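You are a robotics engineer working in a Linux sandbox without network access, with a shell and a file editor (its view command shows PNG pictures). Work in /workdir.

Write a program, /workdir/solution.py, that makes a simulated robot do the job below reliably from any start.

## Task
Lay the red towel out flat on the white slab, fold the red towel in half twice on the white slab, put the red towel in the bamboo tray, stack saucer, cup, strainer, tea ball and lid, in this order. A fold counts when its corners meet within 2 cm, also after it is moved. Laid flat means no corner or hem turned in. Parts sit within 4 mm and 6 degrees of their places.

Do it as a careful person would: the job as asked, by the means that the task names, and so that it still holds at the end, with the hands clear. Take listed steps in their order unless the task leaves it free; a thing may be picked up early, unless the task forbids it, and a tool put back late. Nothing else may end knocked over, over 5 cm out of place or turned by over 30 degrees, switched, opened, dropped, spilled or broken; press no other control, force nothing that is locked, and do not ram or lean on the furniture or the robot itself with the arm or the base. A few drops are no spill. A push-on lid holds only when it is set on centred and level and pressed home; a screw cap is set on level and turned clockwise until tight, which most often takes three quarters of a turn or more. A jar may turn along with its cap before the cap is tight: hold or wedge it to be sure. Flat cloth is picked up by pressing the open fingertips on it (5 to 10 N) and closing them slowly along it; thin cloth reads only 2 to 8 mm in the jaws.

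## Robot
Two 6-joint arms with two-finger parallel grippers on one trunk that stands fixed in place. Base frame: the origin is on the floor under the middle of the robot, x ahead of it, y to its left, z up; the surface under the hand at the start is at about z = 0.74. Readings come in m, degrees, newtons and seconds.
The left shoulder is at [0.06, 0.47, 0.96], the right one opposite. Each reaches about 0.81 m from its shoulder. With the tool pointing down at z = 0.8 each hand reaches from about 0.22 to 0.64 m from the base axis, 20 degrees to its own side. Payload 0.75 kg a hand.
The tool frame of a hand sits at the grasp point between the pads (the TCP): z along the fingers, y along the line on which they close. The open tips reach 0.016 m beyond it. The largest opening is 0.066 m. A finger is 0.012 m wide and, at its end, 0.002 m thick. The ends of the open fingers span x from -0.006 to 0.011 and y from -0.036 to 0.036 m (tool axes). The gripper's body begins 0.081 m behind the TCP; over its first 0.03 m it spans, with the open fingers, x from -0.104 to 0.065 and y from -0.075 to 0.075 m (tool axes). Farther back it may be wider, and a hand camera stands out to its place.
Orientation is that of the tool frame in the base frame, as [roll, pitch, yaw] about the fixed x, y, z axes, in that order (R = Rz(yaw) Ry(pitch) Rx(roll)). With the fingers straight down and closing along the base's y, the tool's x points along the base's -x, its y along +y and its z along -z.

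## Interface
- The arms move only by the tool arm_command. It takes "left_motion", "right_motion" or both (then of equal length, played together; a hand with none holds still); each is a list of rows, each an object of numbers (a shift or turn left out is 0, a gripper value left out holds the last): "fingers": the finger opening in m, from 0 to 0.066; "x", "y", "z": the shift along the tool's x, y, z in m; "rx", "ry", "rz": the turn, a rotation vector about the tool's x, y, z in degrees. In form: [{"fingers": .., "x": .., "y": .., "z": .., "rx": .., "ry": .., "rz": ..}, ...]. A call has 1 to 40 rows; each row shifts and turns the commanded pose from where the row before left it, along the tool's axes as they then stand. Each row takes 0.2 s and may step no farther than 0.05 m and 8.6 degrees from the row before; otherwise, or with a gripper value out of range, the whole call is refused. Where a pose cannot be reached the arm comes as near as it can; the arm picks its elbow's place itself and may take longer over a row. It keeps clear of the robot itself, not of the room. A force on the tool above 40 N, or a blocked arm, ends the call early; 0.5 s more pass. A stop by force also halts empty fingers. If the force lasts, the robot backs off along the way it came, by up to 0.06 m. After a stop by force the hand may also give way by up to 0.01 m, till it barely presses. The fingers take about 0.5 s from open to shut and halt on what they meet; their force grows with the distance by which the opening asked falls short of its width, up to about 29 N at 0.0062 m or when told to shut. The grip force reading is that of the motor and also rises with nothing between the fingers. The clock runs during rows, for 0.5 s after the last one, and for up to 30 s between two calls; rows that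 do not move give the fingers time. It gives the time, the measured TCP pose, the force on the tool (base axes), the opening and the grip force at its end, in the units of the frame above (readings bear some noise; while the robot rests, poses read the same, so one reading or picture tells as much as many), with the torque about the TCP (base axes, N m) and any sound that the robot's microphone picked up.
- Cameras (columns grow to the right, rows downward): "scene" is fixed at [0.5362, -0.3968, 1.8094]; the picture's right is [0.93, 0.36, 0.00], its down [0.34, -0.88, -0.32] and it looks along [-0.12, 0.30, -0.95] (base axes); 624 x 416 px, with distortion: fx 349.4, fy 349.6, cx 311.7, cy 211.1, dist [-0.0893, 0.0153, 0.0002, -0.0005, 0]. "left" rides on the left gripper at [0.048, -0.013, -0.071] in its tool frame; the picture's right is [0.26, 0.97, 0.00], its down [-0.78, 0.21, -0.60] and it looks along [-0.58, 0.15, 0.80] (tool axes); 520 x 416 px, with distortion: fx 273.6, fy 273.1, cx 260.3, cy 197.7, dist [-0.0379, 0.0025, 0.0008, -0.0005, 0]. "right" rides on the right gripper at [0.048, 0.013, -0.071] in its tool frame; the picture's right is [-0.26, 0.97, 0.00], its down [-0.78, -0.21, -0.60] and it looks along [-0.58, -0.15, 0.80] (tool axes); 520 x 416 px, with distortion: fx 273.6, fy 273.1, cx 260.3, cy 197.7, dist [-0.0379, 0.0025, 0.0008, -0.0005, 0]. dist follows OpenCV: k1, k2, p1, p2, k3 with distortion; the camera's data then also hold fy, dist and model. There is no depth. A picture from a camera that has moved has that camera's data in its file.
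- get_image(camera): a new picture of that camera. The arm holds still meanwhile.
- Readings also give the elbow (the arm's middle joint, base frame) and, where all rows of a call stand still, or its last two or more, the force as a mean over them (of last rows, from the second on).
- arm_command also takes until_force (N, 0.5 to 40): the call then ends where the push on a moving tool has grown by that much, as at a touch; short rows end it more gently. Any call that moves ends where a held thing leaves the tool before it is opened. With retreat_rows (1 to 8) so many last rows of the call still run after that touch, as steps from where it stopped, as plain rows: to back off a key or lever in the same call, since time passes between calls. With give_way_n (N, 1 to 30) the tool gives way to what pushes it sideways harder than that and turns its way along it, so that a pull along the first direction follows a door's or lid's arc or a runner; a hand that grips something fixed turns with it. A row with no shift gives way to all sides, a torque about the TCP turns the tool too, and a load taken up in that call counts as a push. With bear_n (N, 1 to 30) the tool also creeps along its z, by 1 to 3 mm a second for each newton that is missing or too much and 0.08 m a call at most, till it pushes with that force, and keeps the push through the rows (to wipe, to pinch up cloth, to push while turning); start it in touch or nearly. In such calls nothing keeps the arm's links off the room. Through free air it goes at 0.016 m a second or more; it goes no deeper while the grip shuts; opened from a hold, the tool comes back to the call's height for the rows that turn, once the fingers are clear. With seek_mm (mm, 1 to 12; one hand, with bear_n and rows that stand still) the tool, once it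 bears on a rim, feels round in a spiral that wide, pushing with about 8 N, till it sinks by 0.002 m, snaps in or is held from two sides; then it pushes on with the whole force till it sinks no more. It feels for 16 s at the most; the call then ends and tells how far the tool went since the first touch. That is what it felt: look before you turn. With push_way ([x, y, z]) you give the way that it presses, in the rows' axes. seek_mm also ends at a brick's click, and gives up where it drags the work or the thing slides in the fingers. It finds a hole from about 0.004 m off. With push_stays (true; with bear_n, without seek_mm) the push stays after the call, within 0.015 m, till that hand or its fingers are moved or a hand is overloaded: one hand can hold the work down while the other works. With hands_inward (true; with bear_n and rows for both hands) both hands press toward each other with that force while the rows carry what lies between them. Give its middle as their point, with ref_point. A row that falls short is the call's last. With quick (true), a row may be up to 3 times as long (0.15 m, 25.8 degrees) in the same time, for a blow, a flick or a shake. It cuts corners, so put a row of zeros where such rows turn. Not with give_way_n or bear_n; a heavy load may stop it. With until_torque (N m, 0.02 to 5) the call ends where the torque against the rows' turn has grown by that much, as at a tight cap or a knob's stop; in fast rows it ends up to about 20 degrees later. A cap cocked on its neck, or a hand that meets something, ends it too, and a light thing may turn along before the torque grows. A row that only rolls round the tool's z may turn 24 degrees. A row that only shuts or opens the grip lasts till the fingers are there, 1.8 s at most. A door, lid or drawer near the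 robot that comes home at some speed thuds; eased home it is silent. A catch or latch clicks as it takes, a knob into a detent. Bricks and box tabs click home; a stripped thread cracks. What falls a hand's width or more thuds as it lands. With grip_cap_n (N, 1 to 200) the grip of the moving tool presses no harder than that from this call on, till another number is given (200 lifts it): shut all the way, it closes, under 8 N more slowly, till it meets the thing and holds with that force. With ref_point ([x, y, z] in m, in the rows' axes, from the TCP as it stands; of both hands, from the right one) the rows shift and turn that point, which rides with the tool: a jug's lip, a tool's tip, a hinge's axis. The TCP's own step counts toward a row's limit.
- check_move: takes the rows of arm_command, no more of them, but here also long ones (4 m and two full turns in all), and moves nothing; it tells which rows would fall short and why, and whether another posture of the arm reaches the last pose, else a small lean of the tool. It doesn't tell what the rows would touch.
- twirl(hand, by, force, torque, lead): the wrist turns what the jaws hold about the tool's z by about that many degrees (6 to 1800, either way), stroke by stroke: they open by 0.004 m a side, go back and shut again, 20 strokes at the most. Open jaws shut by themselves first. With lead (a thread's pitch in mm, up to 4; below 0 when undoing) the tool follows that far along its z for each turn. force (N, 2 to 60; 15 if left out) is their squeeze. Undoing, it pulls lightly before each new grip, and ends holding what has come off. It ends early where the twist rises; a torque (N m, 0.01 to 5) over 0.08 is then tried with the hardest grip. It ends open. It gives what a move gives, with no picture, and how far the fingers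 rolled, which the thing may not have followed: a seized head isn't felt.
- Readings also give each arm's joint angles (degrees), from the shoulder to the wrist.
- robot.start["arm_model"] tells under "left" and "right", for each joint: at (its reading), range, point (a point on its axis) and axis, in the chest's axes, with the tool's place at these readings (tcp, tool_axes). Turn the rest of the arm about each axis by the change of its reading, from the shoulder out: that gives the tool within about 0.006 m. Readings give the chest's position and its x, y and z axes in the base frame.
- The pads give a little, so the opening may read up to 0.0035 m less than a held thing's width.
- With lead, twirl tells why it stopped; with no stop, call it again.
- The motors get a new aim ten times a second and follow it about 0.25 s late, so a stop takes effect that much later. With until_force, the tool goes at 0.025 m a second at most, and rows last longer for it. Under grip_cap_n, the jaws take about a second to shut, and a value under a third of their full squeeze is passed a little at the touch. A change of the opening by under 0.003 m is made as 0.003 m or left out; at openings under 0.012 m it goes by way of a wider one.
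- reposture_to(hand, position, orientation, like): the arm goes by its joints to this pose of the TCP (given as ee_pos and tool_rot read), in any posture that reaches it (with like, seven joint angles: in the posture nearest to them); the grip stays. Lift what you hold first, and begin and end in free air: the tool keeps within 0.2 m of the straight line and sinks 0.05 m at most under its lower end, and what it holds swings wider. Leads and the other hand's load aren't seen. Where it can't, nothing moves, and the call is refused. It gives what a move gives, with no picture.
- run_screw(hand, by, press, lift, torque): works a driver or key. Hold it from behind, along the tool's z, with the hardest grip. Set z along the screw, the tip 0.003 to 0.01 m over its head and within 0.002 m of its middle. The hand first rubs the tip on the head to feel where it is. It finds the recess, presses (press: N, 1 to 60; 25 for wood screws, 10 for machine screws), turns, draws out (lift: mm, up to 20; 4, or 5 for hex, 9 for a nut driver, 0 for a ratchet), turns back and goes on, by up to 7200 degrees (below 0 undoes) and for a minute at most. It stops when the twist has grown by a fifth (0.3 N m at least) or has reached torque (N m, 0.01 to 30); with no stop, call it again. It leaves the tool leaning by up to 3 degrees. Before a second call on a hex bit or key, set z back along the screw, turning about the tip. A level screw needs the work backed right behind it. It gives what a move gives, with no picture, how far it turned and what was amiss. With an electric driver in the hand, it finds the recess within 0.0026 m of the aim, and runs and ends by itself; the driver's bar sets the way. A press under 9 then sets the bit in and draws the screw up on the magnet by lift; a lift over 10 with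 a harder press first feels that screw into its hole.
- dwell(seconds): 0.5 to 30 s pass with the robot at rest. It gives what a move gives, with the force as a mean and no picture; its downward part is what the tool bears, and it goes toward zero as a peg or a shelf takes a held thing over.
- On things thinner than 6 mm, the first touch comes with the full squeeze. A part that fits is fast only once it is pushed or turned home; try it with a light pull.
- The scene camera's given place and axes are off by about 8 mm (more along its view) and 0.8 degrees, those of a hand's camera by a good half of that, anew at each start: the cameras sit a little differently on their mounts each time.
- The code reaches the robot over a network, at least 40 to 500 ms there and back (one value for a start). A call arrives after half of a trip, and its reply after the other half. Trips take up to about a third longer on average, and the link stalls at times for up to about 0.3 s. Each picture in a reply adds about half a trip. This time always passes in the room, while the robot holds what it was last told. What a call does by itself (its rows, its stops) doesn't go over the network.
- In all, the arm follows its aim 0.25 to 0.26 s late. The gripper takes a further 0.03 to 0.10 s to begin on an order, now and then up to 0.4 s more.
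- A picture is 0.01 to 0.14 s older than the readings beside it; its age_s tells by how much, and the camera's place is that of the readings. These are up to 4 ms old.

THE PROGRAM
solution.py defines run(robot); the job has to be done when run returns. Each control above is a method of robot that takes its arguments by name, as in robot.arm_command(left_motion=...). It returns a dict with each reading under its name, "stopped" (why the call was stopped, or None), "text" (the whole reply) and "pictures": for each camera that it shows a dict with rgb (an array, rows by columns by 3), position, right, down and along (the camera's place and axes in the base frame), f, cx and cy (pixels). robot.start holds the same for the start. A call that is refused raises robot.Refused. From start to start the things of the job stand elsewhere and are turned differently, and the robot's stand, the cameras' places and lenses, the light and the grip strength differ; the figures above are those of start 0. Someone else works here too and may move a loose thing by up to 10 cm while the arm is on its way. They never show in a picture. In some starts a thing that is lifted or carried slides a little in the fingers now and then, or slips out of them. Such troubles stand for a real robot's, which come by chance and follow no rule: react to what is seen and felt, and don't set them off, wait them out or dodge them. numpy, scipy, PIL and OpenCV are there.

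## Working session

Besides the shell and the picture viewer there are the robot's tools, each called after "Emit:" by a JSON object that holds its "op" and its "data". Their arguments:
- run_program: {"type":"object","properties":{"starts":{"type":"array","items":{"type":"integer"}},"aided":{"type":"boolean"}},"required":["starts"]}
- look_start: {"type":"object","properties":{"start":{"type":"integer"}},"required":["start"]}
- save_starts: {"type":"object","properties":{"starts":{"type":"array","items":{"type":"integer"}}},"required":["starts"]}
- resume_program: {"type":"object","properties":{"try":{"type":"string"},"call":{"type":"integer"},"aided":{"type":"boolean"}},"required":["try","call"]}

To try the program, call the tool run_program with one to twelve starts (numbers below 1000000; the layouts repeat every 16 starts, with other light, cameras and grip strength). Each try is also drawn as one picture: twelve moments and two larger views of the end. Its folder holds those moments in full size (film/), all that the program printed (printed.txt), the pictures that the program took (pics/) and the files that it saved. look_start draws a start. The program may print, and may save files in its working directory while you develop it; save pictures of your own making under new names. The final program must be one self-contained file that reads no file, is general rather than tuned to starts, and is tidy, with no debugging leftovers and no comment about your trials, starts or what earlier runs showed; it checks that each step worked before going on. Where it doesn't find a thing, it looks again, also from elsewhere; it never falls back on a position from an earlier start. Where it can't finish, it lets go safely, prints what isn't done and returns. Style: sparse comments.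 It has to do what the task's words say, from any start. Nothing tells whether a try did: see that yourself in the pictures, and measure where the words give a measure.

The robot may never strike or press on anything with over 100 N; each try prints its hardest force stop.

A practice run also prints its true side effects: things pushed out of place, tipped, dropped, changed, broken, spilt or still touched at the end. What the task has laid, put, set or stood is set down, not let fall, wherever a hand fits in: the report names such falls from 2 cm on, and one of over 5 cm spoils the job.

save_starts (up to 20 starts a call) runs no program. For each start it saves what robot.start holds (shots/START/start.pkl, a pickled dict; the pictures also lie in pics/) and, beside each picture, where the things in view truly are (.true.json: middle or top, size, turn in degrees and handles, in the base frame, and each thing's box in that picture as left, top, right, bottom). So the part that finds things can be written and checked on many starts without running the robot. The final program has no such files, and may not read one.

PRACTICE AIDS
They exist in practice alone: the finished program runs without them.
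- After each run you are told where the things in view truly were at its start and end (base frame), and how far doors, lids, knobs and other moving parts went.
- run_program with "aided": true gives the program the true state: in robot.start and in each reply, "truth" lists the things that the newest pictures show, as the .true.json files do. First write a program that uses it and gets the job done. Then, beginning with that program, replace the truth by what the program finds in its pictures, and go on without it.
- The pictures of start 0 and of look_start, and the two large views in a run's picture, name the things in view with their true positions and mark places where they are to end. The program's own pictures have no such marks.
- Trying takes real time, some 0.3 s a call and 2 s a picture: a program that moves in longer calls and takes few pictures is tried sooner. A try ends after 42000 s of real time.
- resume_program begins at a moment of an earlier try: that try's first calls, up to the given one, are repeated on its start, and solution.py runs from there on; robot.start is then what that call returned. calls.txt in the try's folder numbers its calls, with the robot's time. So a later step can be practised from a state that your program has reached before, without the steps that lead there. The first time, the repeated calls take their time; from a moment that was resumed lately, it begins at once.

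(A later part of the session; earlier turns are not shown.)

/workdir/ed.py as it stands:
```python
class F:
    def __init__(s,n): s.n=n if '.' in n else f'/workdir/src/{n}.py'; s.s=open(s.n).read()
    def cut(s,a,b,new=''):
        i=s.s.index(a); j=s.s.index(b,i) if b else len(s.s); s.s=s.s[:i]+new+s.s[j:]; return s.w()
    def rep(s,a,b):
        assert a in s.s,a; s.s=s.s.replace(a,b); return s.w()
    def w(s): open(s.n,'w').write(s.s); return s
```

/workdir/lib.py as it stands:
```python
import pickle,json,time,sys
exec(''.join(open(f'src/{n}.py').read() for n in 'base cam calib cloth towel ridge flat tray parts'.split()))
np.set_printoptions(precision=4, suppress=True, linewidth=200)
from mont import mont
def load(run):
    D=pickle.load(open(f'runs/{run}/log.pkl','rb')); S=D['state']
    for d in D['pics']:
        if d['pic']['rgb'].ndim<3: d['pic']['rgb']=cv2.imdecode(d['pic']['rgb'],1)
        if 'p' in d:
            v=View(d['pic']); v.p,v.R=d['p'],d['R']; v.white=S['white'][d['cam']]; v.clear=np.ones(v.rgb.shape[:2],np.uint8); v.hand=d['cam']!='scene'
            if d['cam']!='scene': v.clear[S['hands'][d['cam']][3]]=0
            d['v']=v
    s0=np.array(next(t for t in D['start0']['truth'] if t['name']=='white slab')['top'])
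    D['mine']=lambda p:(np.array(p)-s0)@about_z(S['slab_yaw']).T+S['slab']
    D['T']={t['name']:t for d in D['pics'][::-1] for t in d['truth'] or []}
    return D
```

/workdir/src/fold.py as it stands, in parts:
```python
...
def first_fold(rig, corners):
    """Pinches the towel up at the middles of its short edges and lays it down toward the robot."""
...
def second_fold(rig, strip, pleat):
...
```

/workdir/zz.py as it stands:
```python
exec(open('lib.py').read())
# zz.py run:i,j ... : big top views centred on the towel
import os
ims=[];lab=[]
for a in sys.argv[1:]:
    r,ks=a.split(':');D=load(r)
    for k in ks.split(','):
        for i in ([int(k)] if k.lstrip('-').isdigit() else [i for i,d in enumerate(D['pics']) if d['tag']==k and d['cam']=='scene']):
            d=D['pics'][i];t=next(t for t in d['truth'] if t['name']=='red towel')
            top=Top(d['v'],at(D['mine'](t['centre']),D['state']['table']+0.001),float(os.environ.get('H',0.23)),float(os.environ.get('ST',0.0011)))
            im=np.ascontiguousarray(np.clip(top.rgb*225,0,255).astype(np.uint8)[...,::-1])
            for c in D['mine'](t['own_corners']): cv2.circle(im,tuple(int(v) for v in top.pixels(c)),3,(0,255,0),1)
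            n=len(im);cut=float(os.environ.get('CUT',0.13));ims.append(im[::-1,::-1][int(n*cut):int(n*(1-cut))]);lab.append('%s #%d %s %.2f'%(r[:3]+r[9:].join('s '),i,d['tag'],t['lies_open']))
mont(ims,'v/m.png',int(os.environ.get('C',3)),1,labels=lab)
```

```bash
cd /workdir && python3 - <<'E'
from ed import F
f=F('main')
f.rep("second_fold(rig, first_fold(rig, corners))","second_fold(rig, *first_fold(rig, corners))")
E
python3 sum.py 160; grep -h flung runs/160_start*/mine.txt | sort | uniq -c
```

```text
== 0 H42 miss taut424(0:36,2:16) taut304(3:53,2:16) 75 S6 75 S6 83 S1 87 S6 86 S3 86 S1 95 S1 98 A(1:180,2:180,3:137) <TURN> 87 S6 92 S2 98 A(2:117) I A() 98 <FLAT 0.98 0.753 429.4> <CHECK True [[1, 3, 1, -2], [8, 10, 10, 11]]> FOLD(11 4)
== 1 H44 miss taut421(3:22,1:33) taut285(3:23,2:31) 76 S6 <!! hands 10 mm apart 181.8> <!! hands 11 mm apart 188.6> 78 S6 <!! hands 12 mm apart 205.1> 88 S1 98 A() I A() 99 <FLAT 0.99 0.75 257.3> <CHECK True [[3, 3, 5, 5], [6, 6, 6, 6]]> FOLD(2 4)
== 2 H45 taut431(2:12,0:24) taut340(2:11,3:94) 60 <X flatten/turn_over 162>
   H45 taut427(1:31,3:21) taut320(2:23,3:21) 35 <X flatten/turn_over 273>
   H45 taut425(0:18,2:33) taut337(0:18,1:30) 63 <X flatten/turn_over 381>
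   <TROUBLE the towel did not come out neatly folded>
== 3 H24 H45 taut383(3:35,1:17) H39 taut383(3:22,1:16) H44 taut433(3:14,1:18) taut299(3:15,2:12) 83 S6 91 S1 97 A() I A() S2 98 A() I A() 98 <FLAT 0.98 0.755 449.7> <CHECK True [[1, 2, 3, -1], [2, 1, 2, 5]]> FOLD(3 3)
== 4 H43 taut428(2:8,0:27) <!! hands 12 mm apart 133.7> <!! call not played 153.2 stopped in row 3 (right hand): the arm was blocked; the commanded> taut223(3:15,0:27) <!! hands 9 mm apart 163.8> 75 <X flatten/turn_over 169>
   H36 taut342(2:35,0:31) H45 taut433(2:22,0:32) taut340(1:49,0:31) 48 <X flatten/turn_over 354>
   <TROUBLE the towel did not come out neatly folded>
== 5 H45 taut420(0:28,2:27) taut366(3:17,2:84) 68 S6 69 S6 71 A(1:180,2:180) <TURN> 88 S6 92 S2 100 A() I A() 98 <FLAT 0.98 0.75 411.0> <CHECK True [[3, 1, 3, 2], [7, 8, 8, 8]]> FOLD(6 3)
== 6 H39 taut424(0:29,2:54) taut298(3:43,2:54) 71 S6 74 S6 78 S1 79 S1 79 S0 80 S6 80 A(1:180,2:180) <TURN> 86 S6 90 S2 99 A() I A() S1 99 A() I A() 99 <FLAT 0.99 0.749 533.1> <CHECK True [[-1, -1, 1, -1], [8, 10, 8, 10]]> FOLD(7 5)
== 7 H44 taut424(0:29,2:18) taut336(3:60,2:18) 62 <X flatten/turn_over 170>
   H44 taut423(3:18,1:25) taut316(0:21,1:25) 87 S6 99 A(1:116) I A() 99 <FLAT 0.99 0.752 347.1> <CHECK True [[-2, 1, 1, 0], [0, 4, 4, 6]]> FOLD(6 2)
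== 8 H43 taut432(0:23,2:14) taut315(3:13,2:13) 79 S6 77 S6 78 A(1:180,2:180) <TURN> 87 S6 90 S2 98 A(0:126) S0 96 A(0:131) A(0:135,1:180,2:180) <TURN> 82 S6 81 S6 82 S6 90 S1 98 A(1:138) I A(1:140) S1 99 A(1:119) I A(1:120) I A(1:117) I A(1:112,2:109) 100 <FLAT 1.0 0.749 683.5> <CHECK True [[4, 3, 3, 3], [2, 5, 4, 6]]> FOLD(6 4)
== 9 H44 taut428(0:13,2:18) taut338(3:39,2:19) 67 A(1:180,2:180) <TURN> 81 S6 88 S2 98 A(0:111) I A() 99 <FLAT 0.99 0.75 264.4> <CHECK True [[2, -1, 0, 0], [6, 8, 8, 8]]> FOLD(12 5)
== 10 H36 taut362(2:97,0:28) H39 taut405(2:23,0:26) taut334(2:20,3:22) 58 <X flatten/turn_over 233>
   H44 taut423(2:26,0:20) taut319(1:10,0:20) 78 S6 75 S6 76 A(1:180,2:180) <TURN> 76 S6 76 S6 81 S2 82 S2 84 S3 85 S3 85 S6 86 A(0:130,1:180,2:180) <TURN> 83 S6 82 S6 93 S1 100 A(1:132) I A(1:133) I A(1:114,2:112) I A(1:116,2:110) S1 99 A(1:123,2:109) I A(1:117) I A(1:118,2:112) I A(1:113,2:110) 99 <FLAT 0.99 0.752 858.1> <CHECK True [[2, -1, 1, -1], [4, 6, 8, 8]]> FOLD(9 3)
== 11 H45 taut435(0:20,2:15) taut342(3:22,2:14) 82 S6 95 S3 97 S2 98 S2 98 A(1:180,2:180,3:131) <TURN> 79 S6 <!! hands 9 mm apart 309.9> 82 S6 89 S2 99 S2 100 A(0:135,2:139) S2 100 A(0:132,2:128) A(0:134,1:180,2:180) <X Trouble('the left hand does not reach0.59/turn_over/__init__/lean 424>
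   <TROUBLE the towel did not come out neatly folded>
      2    flung 1.0
     13    flung 1.1
      8    flung 1.2
      9    flung 1.3
      8    flung 1.4
      3    flung 1.5
      2    flung 1.6
      2    flung 1.8
      4    flung 1.9
      3    flung 2.0
      1    flung 2.1
      1    flung 2.2
```

```bash
cd /workdir && cat firsts.py; H=.26 ST=.0015 C=5 CUT=0.1 python3 zz.py $(python3 firsts.py 160 first); grep -h -A4 "taut 0.3[0-4]" runs/160_start*/mine.txt | grep "^hang\|^touch\|flung" | cut -c1-220 | head -50
```

```text
import sys,re,glob
# firsts.py run mode: picture indices of first / last smooth look per attempt
r,mode=sys.argv[1:3];out=[]
for d in sorted(glob.glob(f'runs/{r}_start*'),key=lambda d:int(d.split('start')[1])):
    ks=[];cur=[]
    for l in list(open(d+'/mine.txt'))+['END']:
        if x:=re.search(r'\[smooth #(\d+)',l): cur.append(x[1])
        if l.startswith(('FAILED','FLAT','END')) and cur:
            if mode=='first': ks.append(cur[0])
            if mode=='fail' and l.startswith('FAILED'): ks+=[cur[0],cur[len(cur)//3],cur[2*len(cur)//3],cur[-1]]
            cur=[]
    if ks: out.append(d[5:]+':'+','.join(ks))
print(' '.join(out))
hang t=169 pairs 334 285 cross 155 202 all 368 [[-106, -162, 157], [-20, 156, 102], [10, 156, 302], [-47, -123, 295]] hands [1, -146, 300] [-1, 146, 297] 0.0021 0.0027
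   flung 1.2
touch t=170 pairs 221 288 cross 115 169 all 312 [[-56, -103, 3], [0, 111, 1], [7, 157, 163], [-27, -124, 112]] hands [1, -148, 157] [-1, 148, 151] 0.0021 0.0027
hang t=222 pairs 348 308 cross 265 97 all 375 [[-47, 121, 62], [-43, -181, 235], [11, -153, 311], [0, 155, 321]] hands [0, -158, 299] [0, 158, 298] 0.0027 0.002
   flung 1.4
touch t=224 pairs 309 295 cross 180 107 all 344 [[-75, 150, 5], [3, -146, 54], [9, -146, 161], [-6, 148, 171]] hands [0, -158, 150] [0, 158, 155] 0.0027 0.002
hang t=343 pairs 304 386 cross 257 213 all 439 [[-5, 152, 319], [-5, -152, 304], [13, -232, 108], [-36, 149, 64]] hands [2, -156, 306] [-2, 156, 299] 0.0092 0.002
   flung 1.4
touch t=344 pairs 296 385 cross 177 162 all 408 [[-9, 143, 171], [-6, -151, 135], [-60, -225, 1], [-62, 160, 3]] hands [1, -152, 140] [-1, 152, 158] 0.0092 0.002
hang t=143 pairs 319 344 cross 259 182 all 397 [[-108, -127, 91], [21, 165, 106], [9, 176, 287], [-2, -166, 324]] hands [-1, -166, 302] [1, 166, 293] 0.002 0.0022
   flung 1.1
touch t=144 pairs 357 337 cross 206 172 all 429 [[-119, -199, 2], [-50, 152, 1], [10, 178, 160], [-10, -158, 172]] hands [-2, -166, 156] [2, 166, 159] 0.002 0.0022
hang t=152 pairs 293 292 cross 49 239 all 308 [[-94, 124, 207], [-14, -120, 66], [-6, -155, 302], [-55, 125, 237]] hands [-1, -164, 298] [1, 164, 297] 0.0023 0.0023
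   flung 1.0
touch t=153 pairs 248 289 cross 47 150 all 303 [[-30, 121, 25], [-27, -126, 2], [-7, -155, 148], [-21, 123, 71]] hands [-1, -163, 151] [1, 163, 151] 0.0023 0.0023
hang t=264 pairs 212 335 cross 193 157 all 366 [[-62, 19, 175], [30, -167, 133], [15, -168, 289], [2, 167, 281]] hands [0, -152, 297] [0, 152, 297] 0.0023 0.002
   flung 1.1
touch t=265 pairs 228 344 cross 206 166 all 387 [[-14, 28, 1], [82, -178, 1], [15, -171, 153], [8, 173, 145]] hands [-1, -153, 148] [1, 153, 152] 0.0023 0.002
hang t=371 pairs 331 243 cross 245 137 all 349 [[9, -172, 311], [2, 156, 264], [-63, 73, 177], [8, -133, 69]] hands [0, -162, 299] [0, 162, 299] 0.002 0.0043
   flung 1.0
touch t=372 pairs 334 256 cross 170 127 all 334 [[3, -166, 166], [9, 165, 122], [-38, 123, 12], [-19, -132, 1]] hands [0, -161, 149] [0, 161, 152] 0.002 0.0046
hang t=255 pairs 360 239 cross 231 207 all 360 [[18, 187, 272], [-28, -93, 50], [18, -169, 237], [22, 29, 104]] hands [0, -162, 269] [0, 162, 270] 0.003 0.0019
   flung 1.1
touch t=256 pairs 309 232 cross 240 158 all 372 [[13, 188, 151], [-39, -82, 11], [28, -182, 114], [81, 14, 1]] hands [2, -165, 133] [-2, 165, 134] 0.003 0.0019
hang t=344 pairs 314 268 cross 214 67 all 314 [[17, 187, 292], [-15, -124, 263], [-64, -90, 233], [-1, 126, 88]] hands [0, -162, 298] [0, 162, 297] 0.0027 0.0019
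   flung 1.4
touch t=345 pairs 335 284 cross 185 88 all 378 [[18, 188, 166], [-9, -141, 111], [-76, -162, 58], [-9, 108, 1]] hands [-1, -165, 153] [1, 165, 153] 0.003 0.0019
hang t=159 pairs 225 297 cross 92 201 all 307 [[-61, -63, 200], [-41, 136, 99], [13, 172, 289], [-34, -121, 267]] hands [-1, -159, 299] [1, 159, 296] 0.0021 0.0021
   flung 1.4
touch t=160 pairs 250 327 cross 93 167 all 337 [[-61, -120, 20], [-45, 129, 15], [12, 176, 165], [-14, -143, 97]] hands [0, -161, 151] [0, 161, 161] 0.0021 0.0021
hang t=277 pairs 310 372 cross 263 255 all 437 [[-2, -151, 316], [5, 159, 318], [-60, 181, 72], [-34, -190, 58]] hands [0, -153, 297] [0, 153, 295] 0.0018 0.0021
   flung 1.4
touch t=278 pairs 293 379 cross 196 206 all 405 [[-6, -145, 170], [-2, 148, 182], [-102, 174, 4], [-85, -205, 1]] hands [0, -152, 154] [0, 152, 158] 0.0018 0.0021
hang t=170 pairs 376 319 cross 249 198 all 422 [[10, -189, 63], [-56, 178, 115], [5, 159, 302], [10, -160, 310]] hands [2, -153, 303] [-2, 153, 294] 0.0022 0.0025
   flung 1.9
touch t=172 pairs 379 317 cross 189 183 all 407 [[-86, -202, 1], [-75, 177, 1], [2, 160, 166], [1, -157, 163]] hands [0, -155, 151] [0, 155, 154] 0.0022 0.0025
hang t=146 pairs 244 313 cross 140 212 all 340 [[-84, -88, 168], [-31, 135, 83], [10, 173, 287], [-30, -137, 287]] hands [1, -162, 297] [-1, 162, 295] 0.0032 0.0023
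   flung 1.1
touch t=148 pairs 298 337 cross 122 171 all 380 [[-65, -163, 10], [-51, 134, 4], [14, 178, 156], [-25, -155, 125]] hands [-2, -163, 151] [2, 163, 154] 0.0032 0.0023
```

View /workdir/v/m.png

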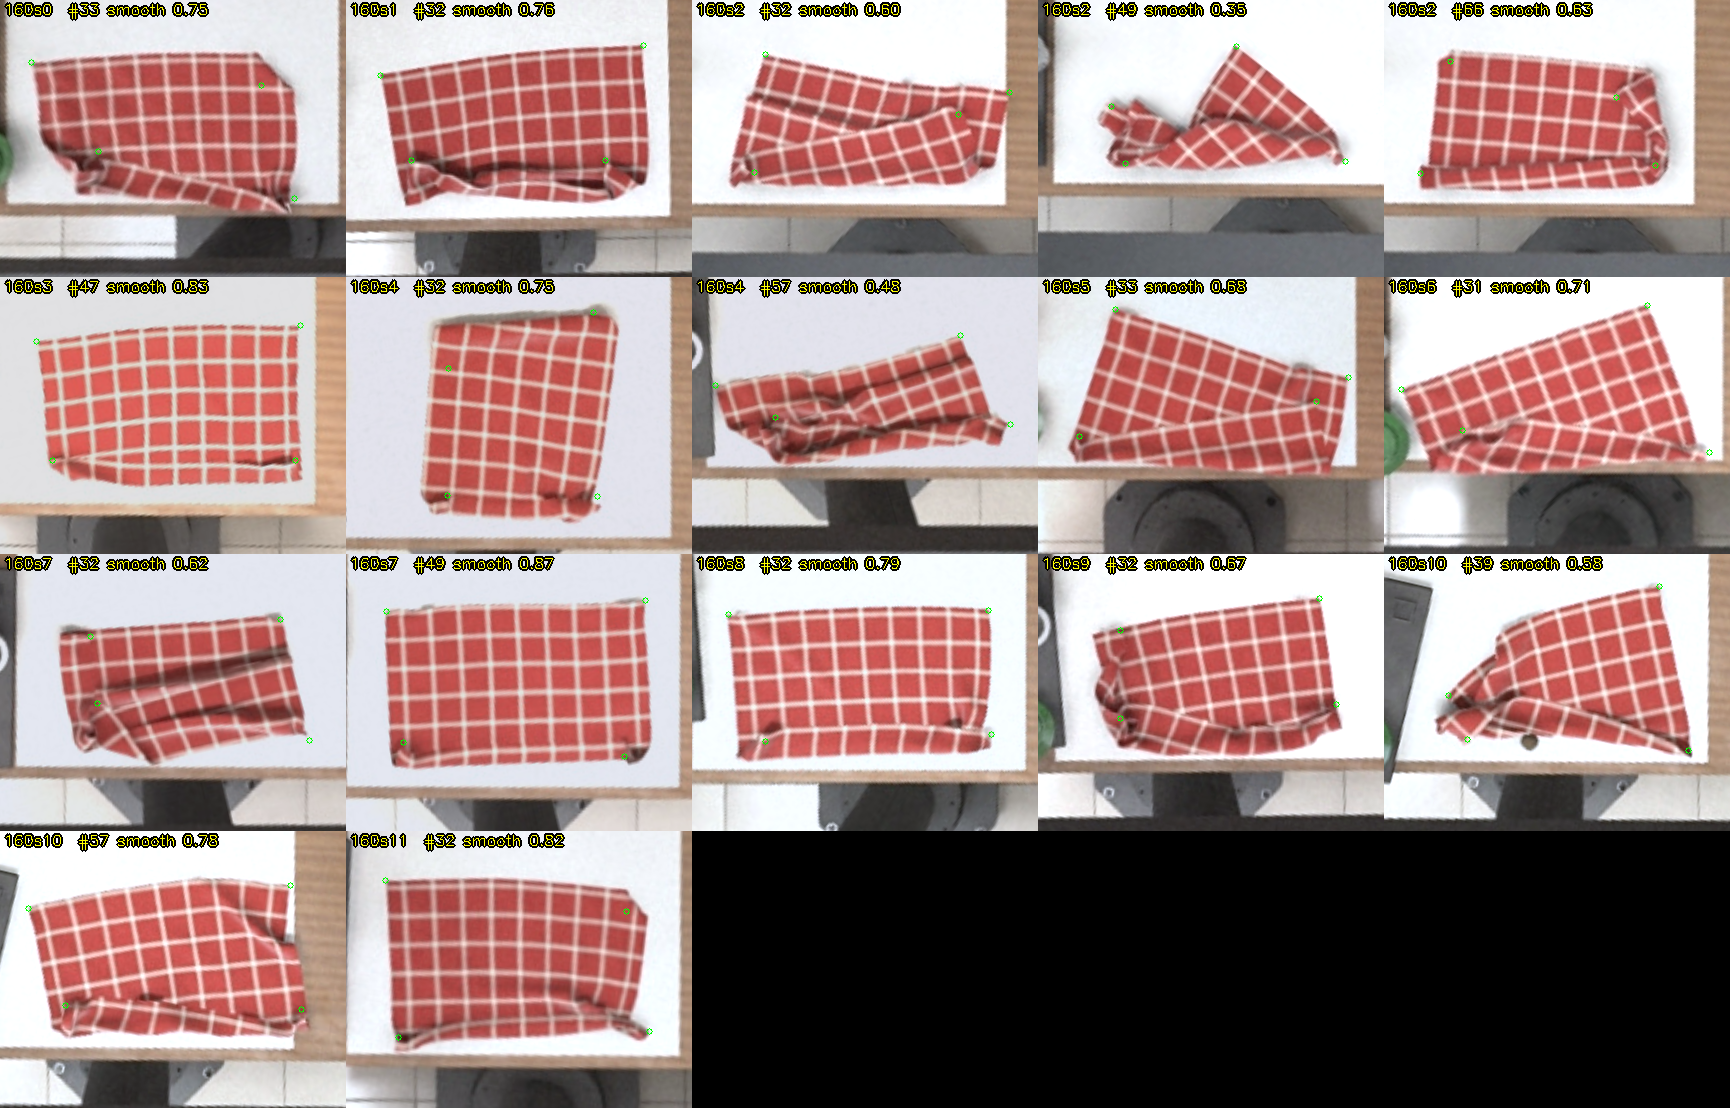

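```bash
cd /workdir && sed -n '/^def abreast/,/^def sweep(/p' old/flat_158.py; python3 sum.py 158 | cut -c1-330; H=.26 ST=.0015 C=5 CUT=0.1 python3 zz.py $(python3 firsts.py 158 first)
```

```text
def abreast(rig, x, height, width, tilt):
    return {h: carry(h, [x, lane(rig) + h.side * width / 2, rig.table + height], tilt, -50 * h.side) for h in rig.hands}


def stretch(rig, height, least, most, by_way_of=()):
    """Draws the towel taut between the hands. Gives their distance."""
    x = nearest_x(rig) + 0.275
    raised = {h: carry(h, at(h.tip, max(h.tip[2], rig.table + 0.14)), 10) for h in rig.hands}
    draw(rig, [raised] + [abreast(rig, x - back, height + rise, least, tilt) for back, rise, tilt in (*by_way_of, (0, 0, 35))], step=0.025)
    for width in np.arange(least + 0.02, most + 0.001, 0.02):
        draw(rig, [abreast(rig, x, height, width, 35)], step=0.006, free=False)
        if width - dist(rig.left.tip, rig.right.tip) > 0.014:
            break
    print('  taut %.3f' % dist(rig.left.tip, rig.right.tip), held_corners(rig)) #D
    return dist(rig.left.tip, rig.right.tip)


def swing_down(rig, x, height, width):
    """Swings the towel that hangs from this height onto the table so that it trails, and draws it toward the robot up to x."""
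    draw(rig, [abreast(rig, x + 0.24, height + rise, width, 35) for rise in (0.015, 0)], rest=4)
    draw(rig, [abreast(rig, x + ahead, height - drop, width, tilt) for ahead, drop, tilt in
               ((0.31, -0.003, 35), (0.375, -0.006, 35), (0.26, 0.055, 30), (0.165, 0.145, 20), (0.115, 0.2, 15))], step=0.15, turn=20, quick=True)
    draw(rig, [abreast(rig, x + ahead, low, width + 0.004, tilt) for ahead, low, tilt in ((0.05, 0.04, 10), (0, 0.013, 3))], step=0.018)


def take_diagonal(rig, h):
    """Hung up by any point, the towel has a corner lowest. The hands take that in turn till they hold a diagonal, and lay it down."""
    for turn in range(6):
        length, tail, way = trail(rig, h)
        if length < 0.32:
            put_down_at = carry(h, at(h.tip, rig.table + 0.03))
            draw(rig, [{h: put_down_at}])
            let_go(rig, [h])
            tail = end_of(rig, stand_back(rig), way)[0]
            h = nearer_hand(rig, tail - [0, 0.08 * h.side, 0])
            take_end(rig, h, tail, way)
            continue
        take_end(rig, other(rig, h), tail, way)
        width = stretch(rig, 0.27, 0.34 if length > 0.4 else 0.26, 0.44, ((0.19, -0.06, 20), (0.25, 0.03, 25)))
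        draw(rig, [abreast(rig, nearest_x(rig) + ahead, height, width - 0.01, tilt) for ahead, height, tilt in
                   ((0.315, 0.23, 35), (0.235, 0.16, 30), (0.075, 0.05, 10), (0.015, 0.015, 0))], step=0.02)
        if width > DIAGONAL - 0.06 - 0.012 * turn:
            return
        let_go(rig, [h])
        park(rig, [h])
        h = other(rig, h)
    raise Slip


def peak_way(h):
    return unit([1.0, 0.6 * h.side, 0])


def take_long_edge(rig):
    """Laid down by its diagonal the towel has two peaks. The stripes tell the upper one, which the hand on its side takes."""
    top = overview(rig)
    middle = at((rig.left.tip + rig.right.tip) / 2, top.origin[2])
    grain = top.grain(middle + np.mgrid[0.05:0.125:0.002, -0.045:0.045:0.002, 0:1].reshape(3, -1).T)[0]
    peaks = {h: end_of(rig, top, peak_way(h))[0] for h in rig.hands}
    h = min(peaks, key=lambda h: abs(wrap(grain - heading(peaks[h] - other(rig, h).tip), 90)))
    let_go(rig, [h])
    take_end(rig, h, peaks[h], peak_way(h))


def lay_out(rig):
    swing_down(rig, near_hem(rig) + 0.025, 0.297, stretch(rig, 0.33, 0.28, 0.38) - 0.011)
    let_go(rig, rig.hands)


def sweep(rig, h, origin, yaw, pin, path, gap):
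== 12 H45 taut419(2:23,0:34) taut312(2:22,3:24) 82 S6 91 S1 93 S1 94 S2 94 S1 95 S1 95 S2 94 S4 96 <X flatten/smooth 318>
   H45 taut420(2:30,0:17) taut337(2:29,3:23) 75 S6 <!! hands 10 mm apart 453.0> <!! hands 12 mm apart 458.1> <!! hands 11 mm apart 461.5> 74 S6 <!! hands 8 mm apart 470.5> <!! hands 10 mm apart 475.8> <!! hands 8 mm apart 479.1> 78 S6 <!! hands 8 mm apart 488.1> <!! hands 11 mm apart 493.3> <!! hands 8 mm apart 496.6> 84 S6 <!! 
   <TROUBLE the towel did not come out neatly folded>
== 13 H26 H36 taut354(2:40,3:20) H33 taut386(2:40,0:11) <SLIP [(0> <X flatten/take_diagonal/trail/draw 278>
   H40 taut366(2:62,3:29) H44 taut430(1:20,3:38) taut315(2:23,3:36) 81 S6 86 S2 99 A(2:109) I A(2:110) 98 <FLAT 0.98 0.751 546.6> <CHECK True [[1, 1, 0, -2], [6, 8, 8, 6]]> FOLD(28 6) <X first_fold/folded 596>
   <TROUBLE the towel did not come out neatly folded>
== 14 H41 taut431(0:7,2:42) taut311(3:23,2:39) 98 A(1:122) I A(1:125) I A(1:122) I A() 98 <FLAT 0.98 0.752 234.7> <CHECK True [[3, 5, 4, 3], [6, 6, 6, 6]]> FOLD(4 9) <!! hands 10 mm apart 318.9> <CHECK False [[16, 15, 11, 7], [6, 11, 16, 20]]> FOLD(19 6 26 16 27) <X second_fold/folded 332>
   <TROUBLE the towel did not come out neatly folded>
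== 15 H38 taut366(1:71,0:37) H41 taut362(2:15,0:38) H33 taut362(2:15,0:8) H45 taut428(2:30,0:9) taut341(2:30,3:26) 85 S6 93 S1 96 A() I A() 97 <FLAT 0.97 0.753 470.4> <CHECK True [[4, 4, 5, 3], [4, 6, 6, 6]]> FOLD(2 7) <!! hands 10 mm apart 558.1> <CHECK False [[7, 10, 4, -3], [-1, 12, 21, 16]]> FOLD(39 11 35 10 44) <X second_fo
   <TROUBLE the towel did not come out neatly folded>
== 16 H45 taut432(0:27,2:21) taut301(3:4,2:20) 73 S6 <!! hands 12 mm apart 180.6> 75 S2 80 S6 81 S1 84 S6 <!! hands 9 mm apart 248.7> <!! hands 11 mm apart 253.7> <!! hands 10 mm apart 256.6> 90 S1 96 A(1:125) I A() 97 <FLAT 0.97 0.753 308.6> <CHECK True [[3, 5, 5, 1], [8, 10, 7, 8]]> FOLD(26 2) <X first_fold/folded 342>
   <TROUBLE the towel did not come out neatly folded>
== 17 H40 taut430(0:28,2:34) taut343(0:28,1:4) 72 S6 <!! hands 11 mm apart 184.9> 69 S6 <!! hands 10 mm apart 200.9> <!! hands 12 mm apart 205.6> 72 <X flatten/smooth 216>
   H41 taut429(3:6,1:18) taut325(3:6,2:32) 87 S6 91 S2 98 A(1:110,3:109) I A(3:109) S2 99 A(3:117) S3 99 A() I A() 100 <FLAT 1.0 0.75 469.7> <CHECK True [[1, 3, 3, 3], [6, 4, 2, 4]]> FOLD(3 2) <CHECK True [[10, 9, 9, 5], [4, 6, 8, 8]]> FOLD(12 10 7 8 18) <CHECK True [[9, 9, 5, 1], [4, 6, 5, 4]]> FOLD(17 5 15 2 17) <RESULT t=610 
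== 18 H45 taut425(2:3,0:24) taut300(2:3,3:17) 76 S6 <!! hands 7 mm apart 169.1> <!! hands 9 mm apart 174.0> <!! hands 12 mm apart 175.9> <!! hands 7 mm apart 177.1> 83 S2 92 S2 96 A(1:111) I A(1:111) S1 98 S1 98 A() I A() 98 <FLAT 0.98 0.755 323.7> <CHECK True [[3, 3, 5, 6], [10, 9, 8, 10]]> FOLD(2 7) <CHECK True [[8, 7, 6, 2], 
== 19 H22 H45 taut436(0:18,2:30) taut337(3:2,2:30) 75 S6 <!! hands 11 mm apart 221.1> 86 S2 91 S2 91 S2 92 S3 93 S2 93 <X flatten/smooth 353>
   <TROUBLE the towel did not come out neatly folded>
== 20 H45 taut427(2:10,0:24) miss taut285(2:10,3:33) 85 S6 <!! hands 6 mm apart 238.6> <!! hands 8 mm apart 244.5> <!! hands 11 mm apart 246.7> <!! hands 7 mm apart 248.4> 94 S1 96 A() I A() 97 <FLAT 0.97 0.751 329.9> <CHECK True [[3, 3, 2, 3], [2, 4, 4, 8]]> FOLD(13 8) <CHECK True [[1, 1, 1, 1], [6, 6, 5, 9]]> FOLD(17 6 13 9 17
== 21 H40 taut436(0:19,2:7) taut338(3:19,2:7) 84 S6 92 S1 99 A(1:128,3:136) S3 99 A(1:126,3:135) S1 100 A(1:125,3:135) S1 99 A(1:119,3:136) <X flatten/smooth 341>
   <TROUBLE the towel did not come out neatly folded>
== 22 H38 taut419(0:18,2:56) taut320(0:18,1:25) 95 S2 98 A() I A() 99 <FLAT 0.99 0.752 262.5> <CHECK True [[1, -1, -1, -1], [2, 2, 4, 6]]> FOLD(5 4) <!! hands -0 mm apart 359.6> <X Trouble('the hands would meet')second_fold/steer/draw/go/send/send 359>
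   <TROUBLE the towel did not come out neatly folded>
== 23 H45 taut425(2:10,0:4) miss taut303(2:10,3:21) 82 S6 89 S2 95 S1 97 A() I A() S1 97 A() I A() S1 98 S2 97 A() I A() S2 97 S2 96 S2 96 <X flatten/smooth 571>
   <TROUBLE the towel did not come out neatly folded>
```

View /workdir/v/m.png

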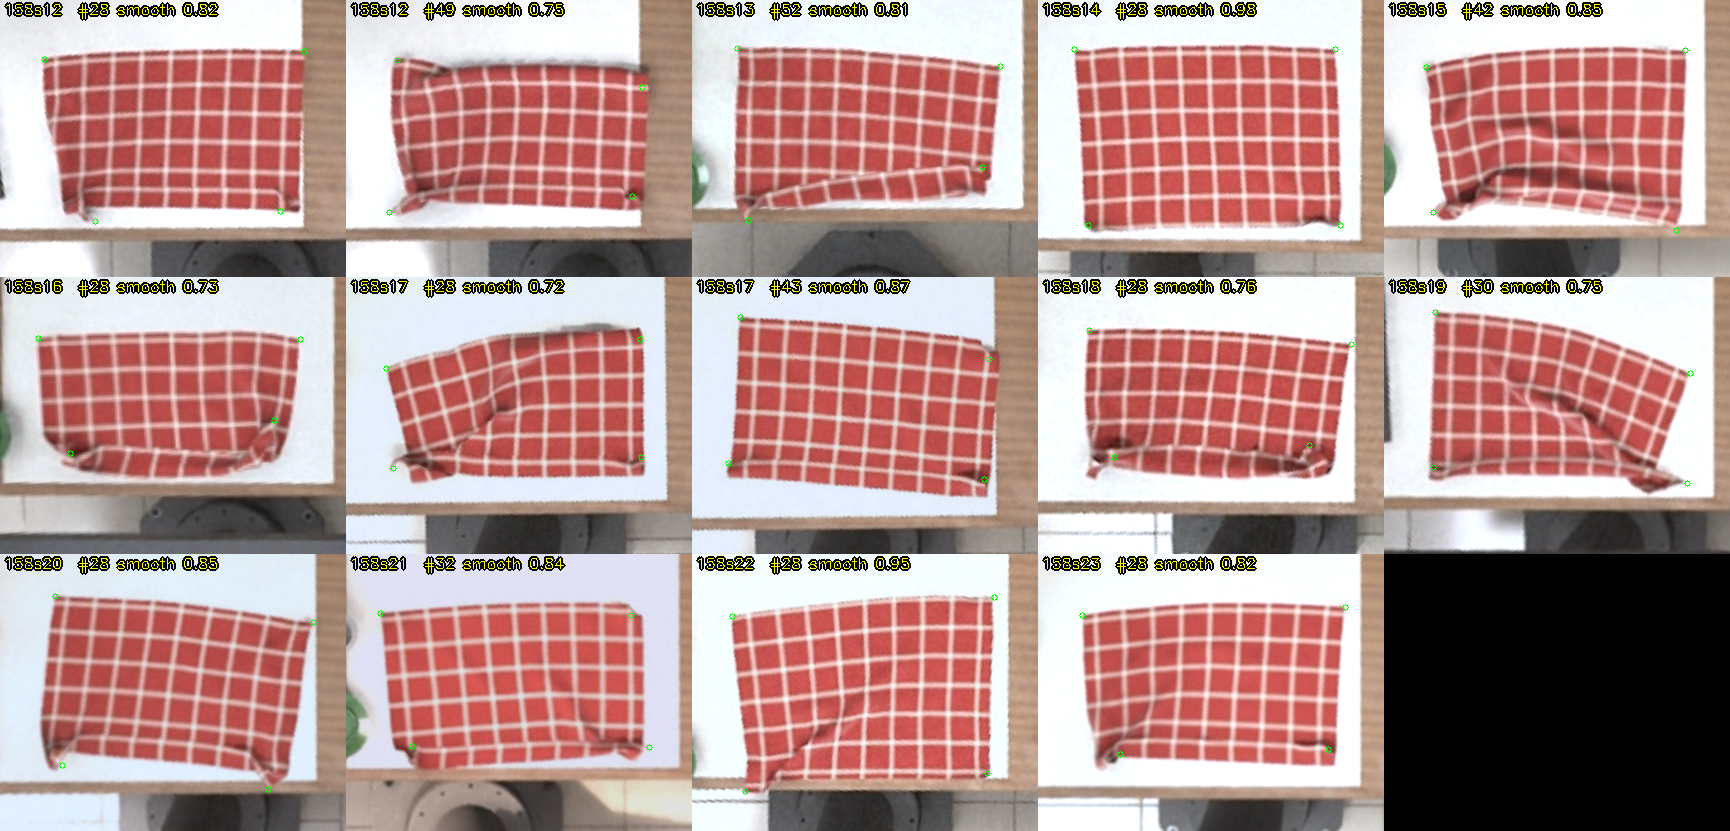

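```bash
cd /workdir && H=.28 ST=.0018 C=6 CUT=0.1 python3 zz.py $(for s in 0 1 2 3 4 5 6 7 8 9 10 11; do echo 160_start$s:take_long_edge; done) $(for s in 12 13 14 15 16 17 18 19 20 21; do echo 158_start$s:take_long_edge; done)
```

```text
(no output)
```

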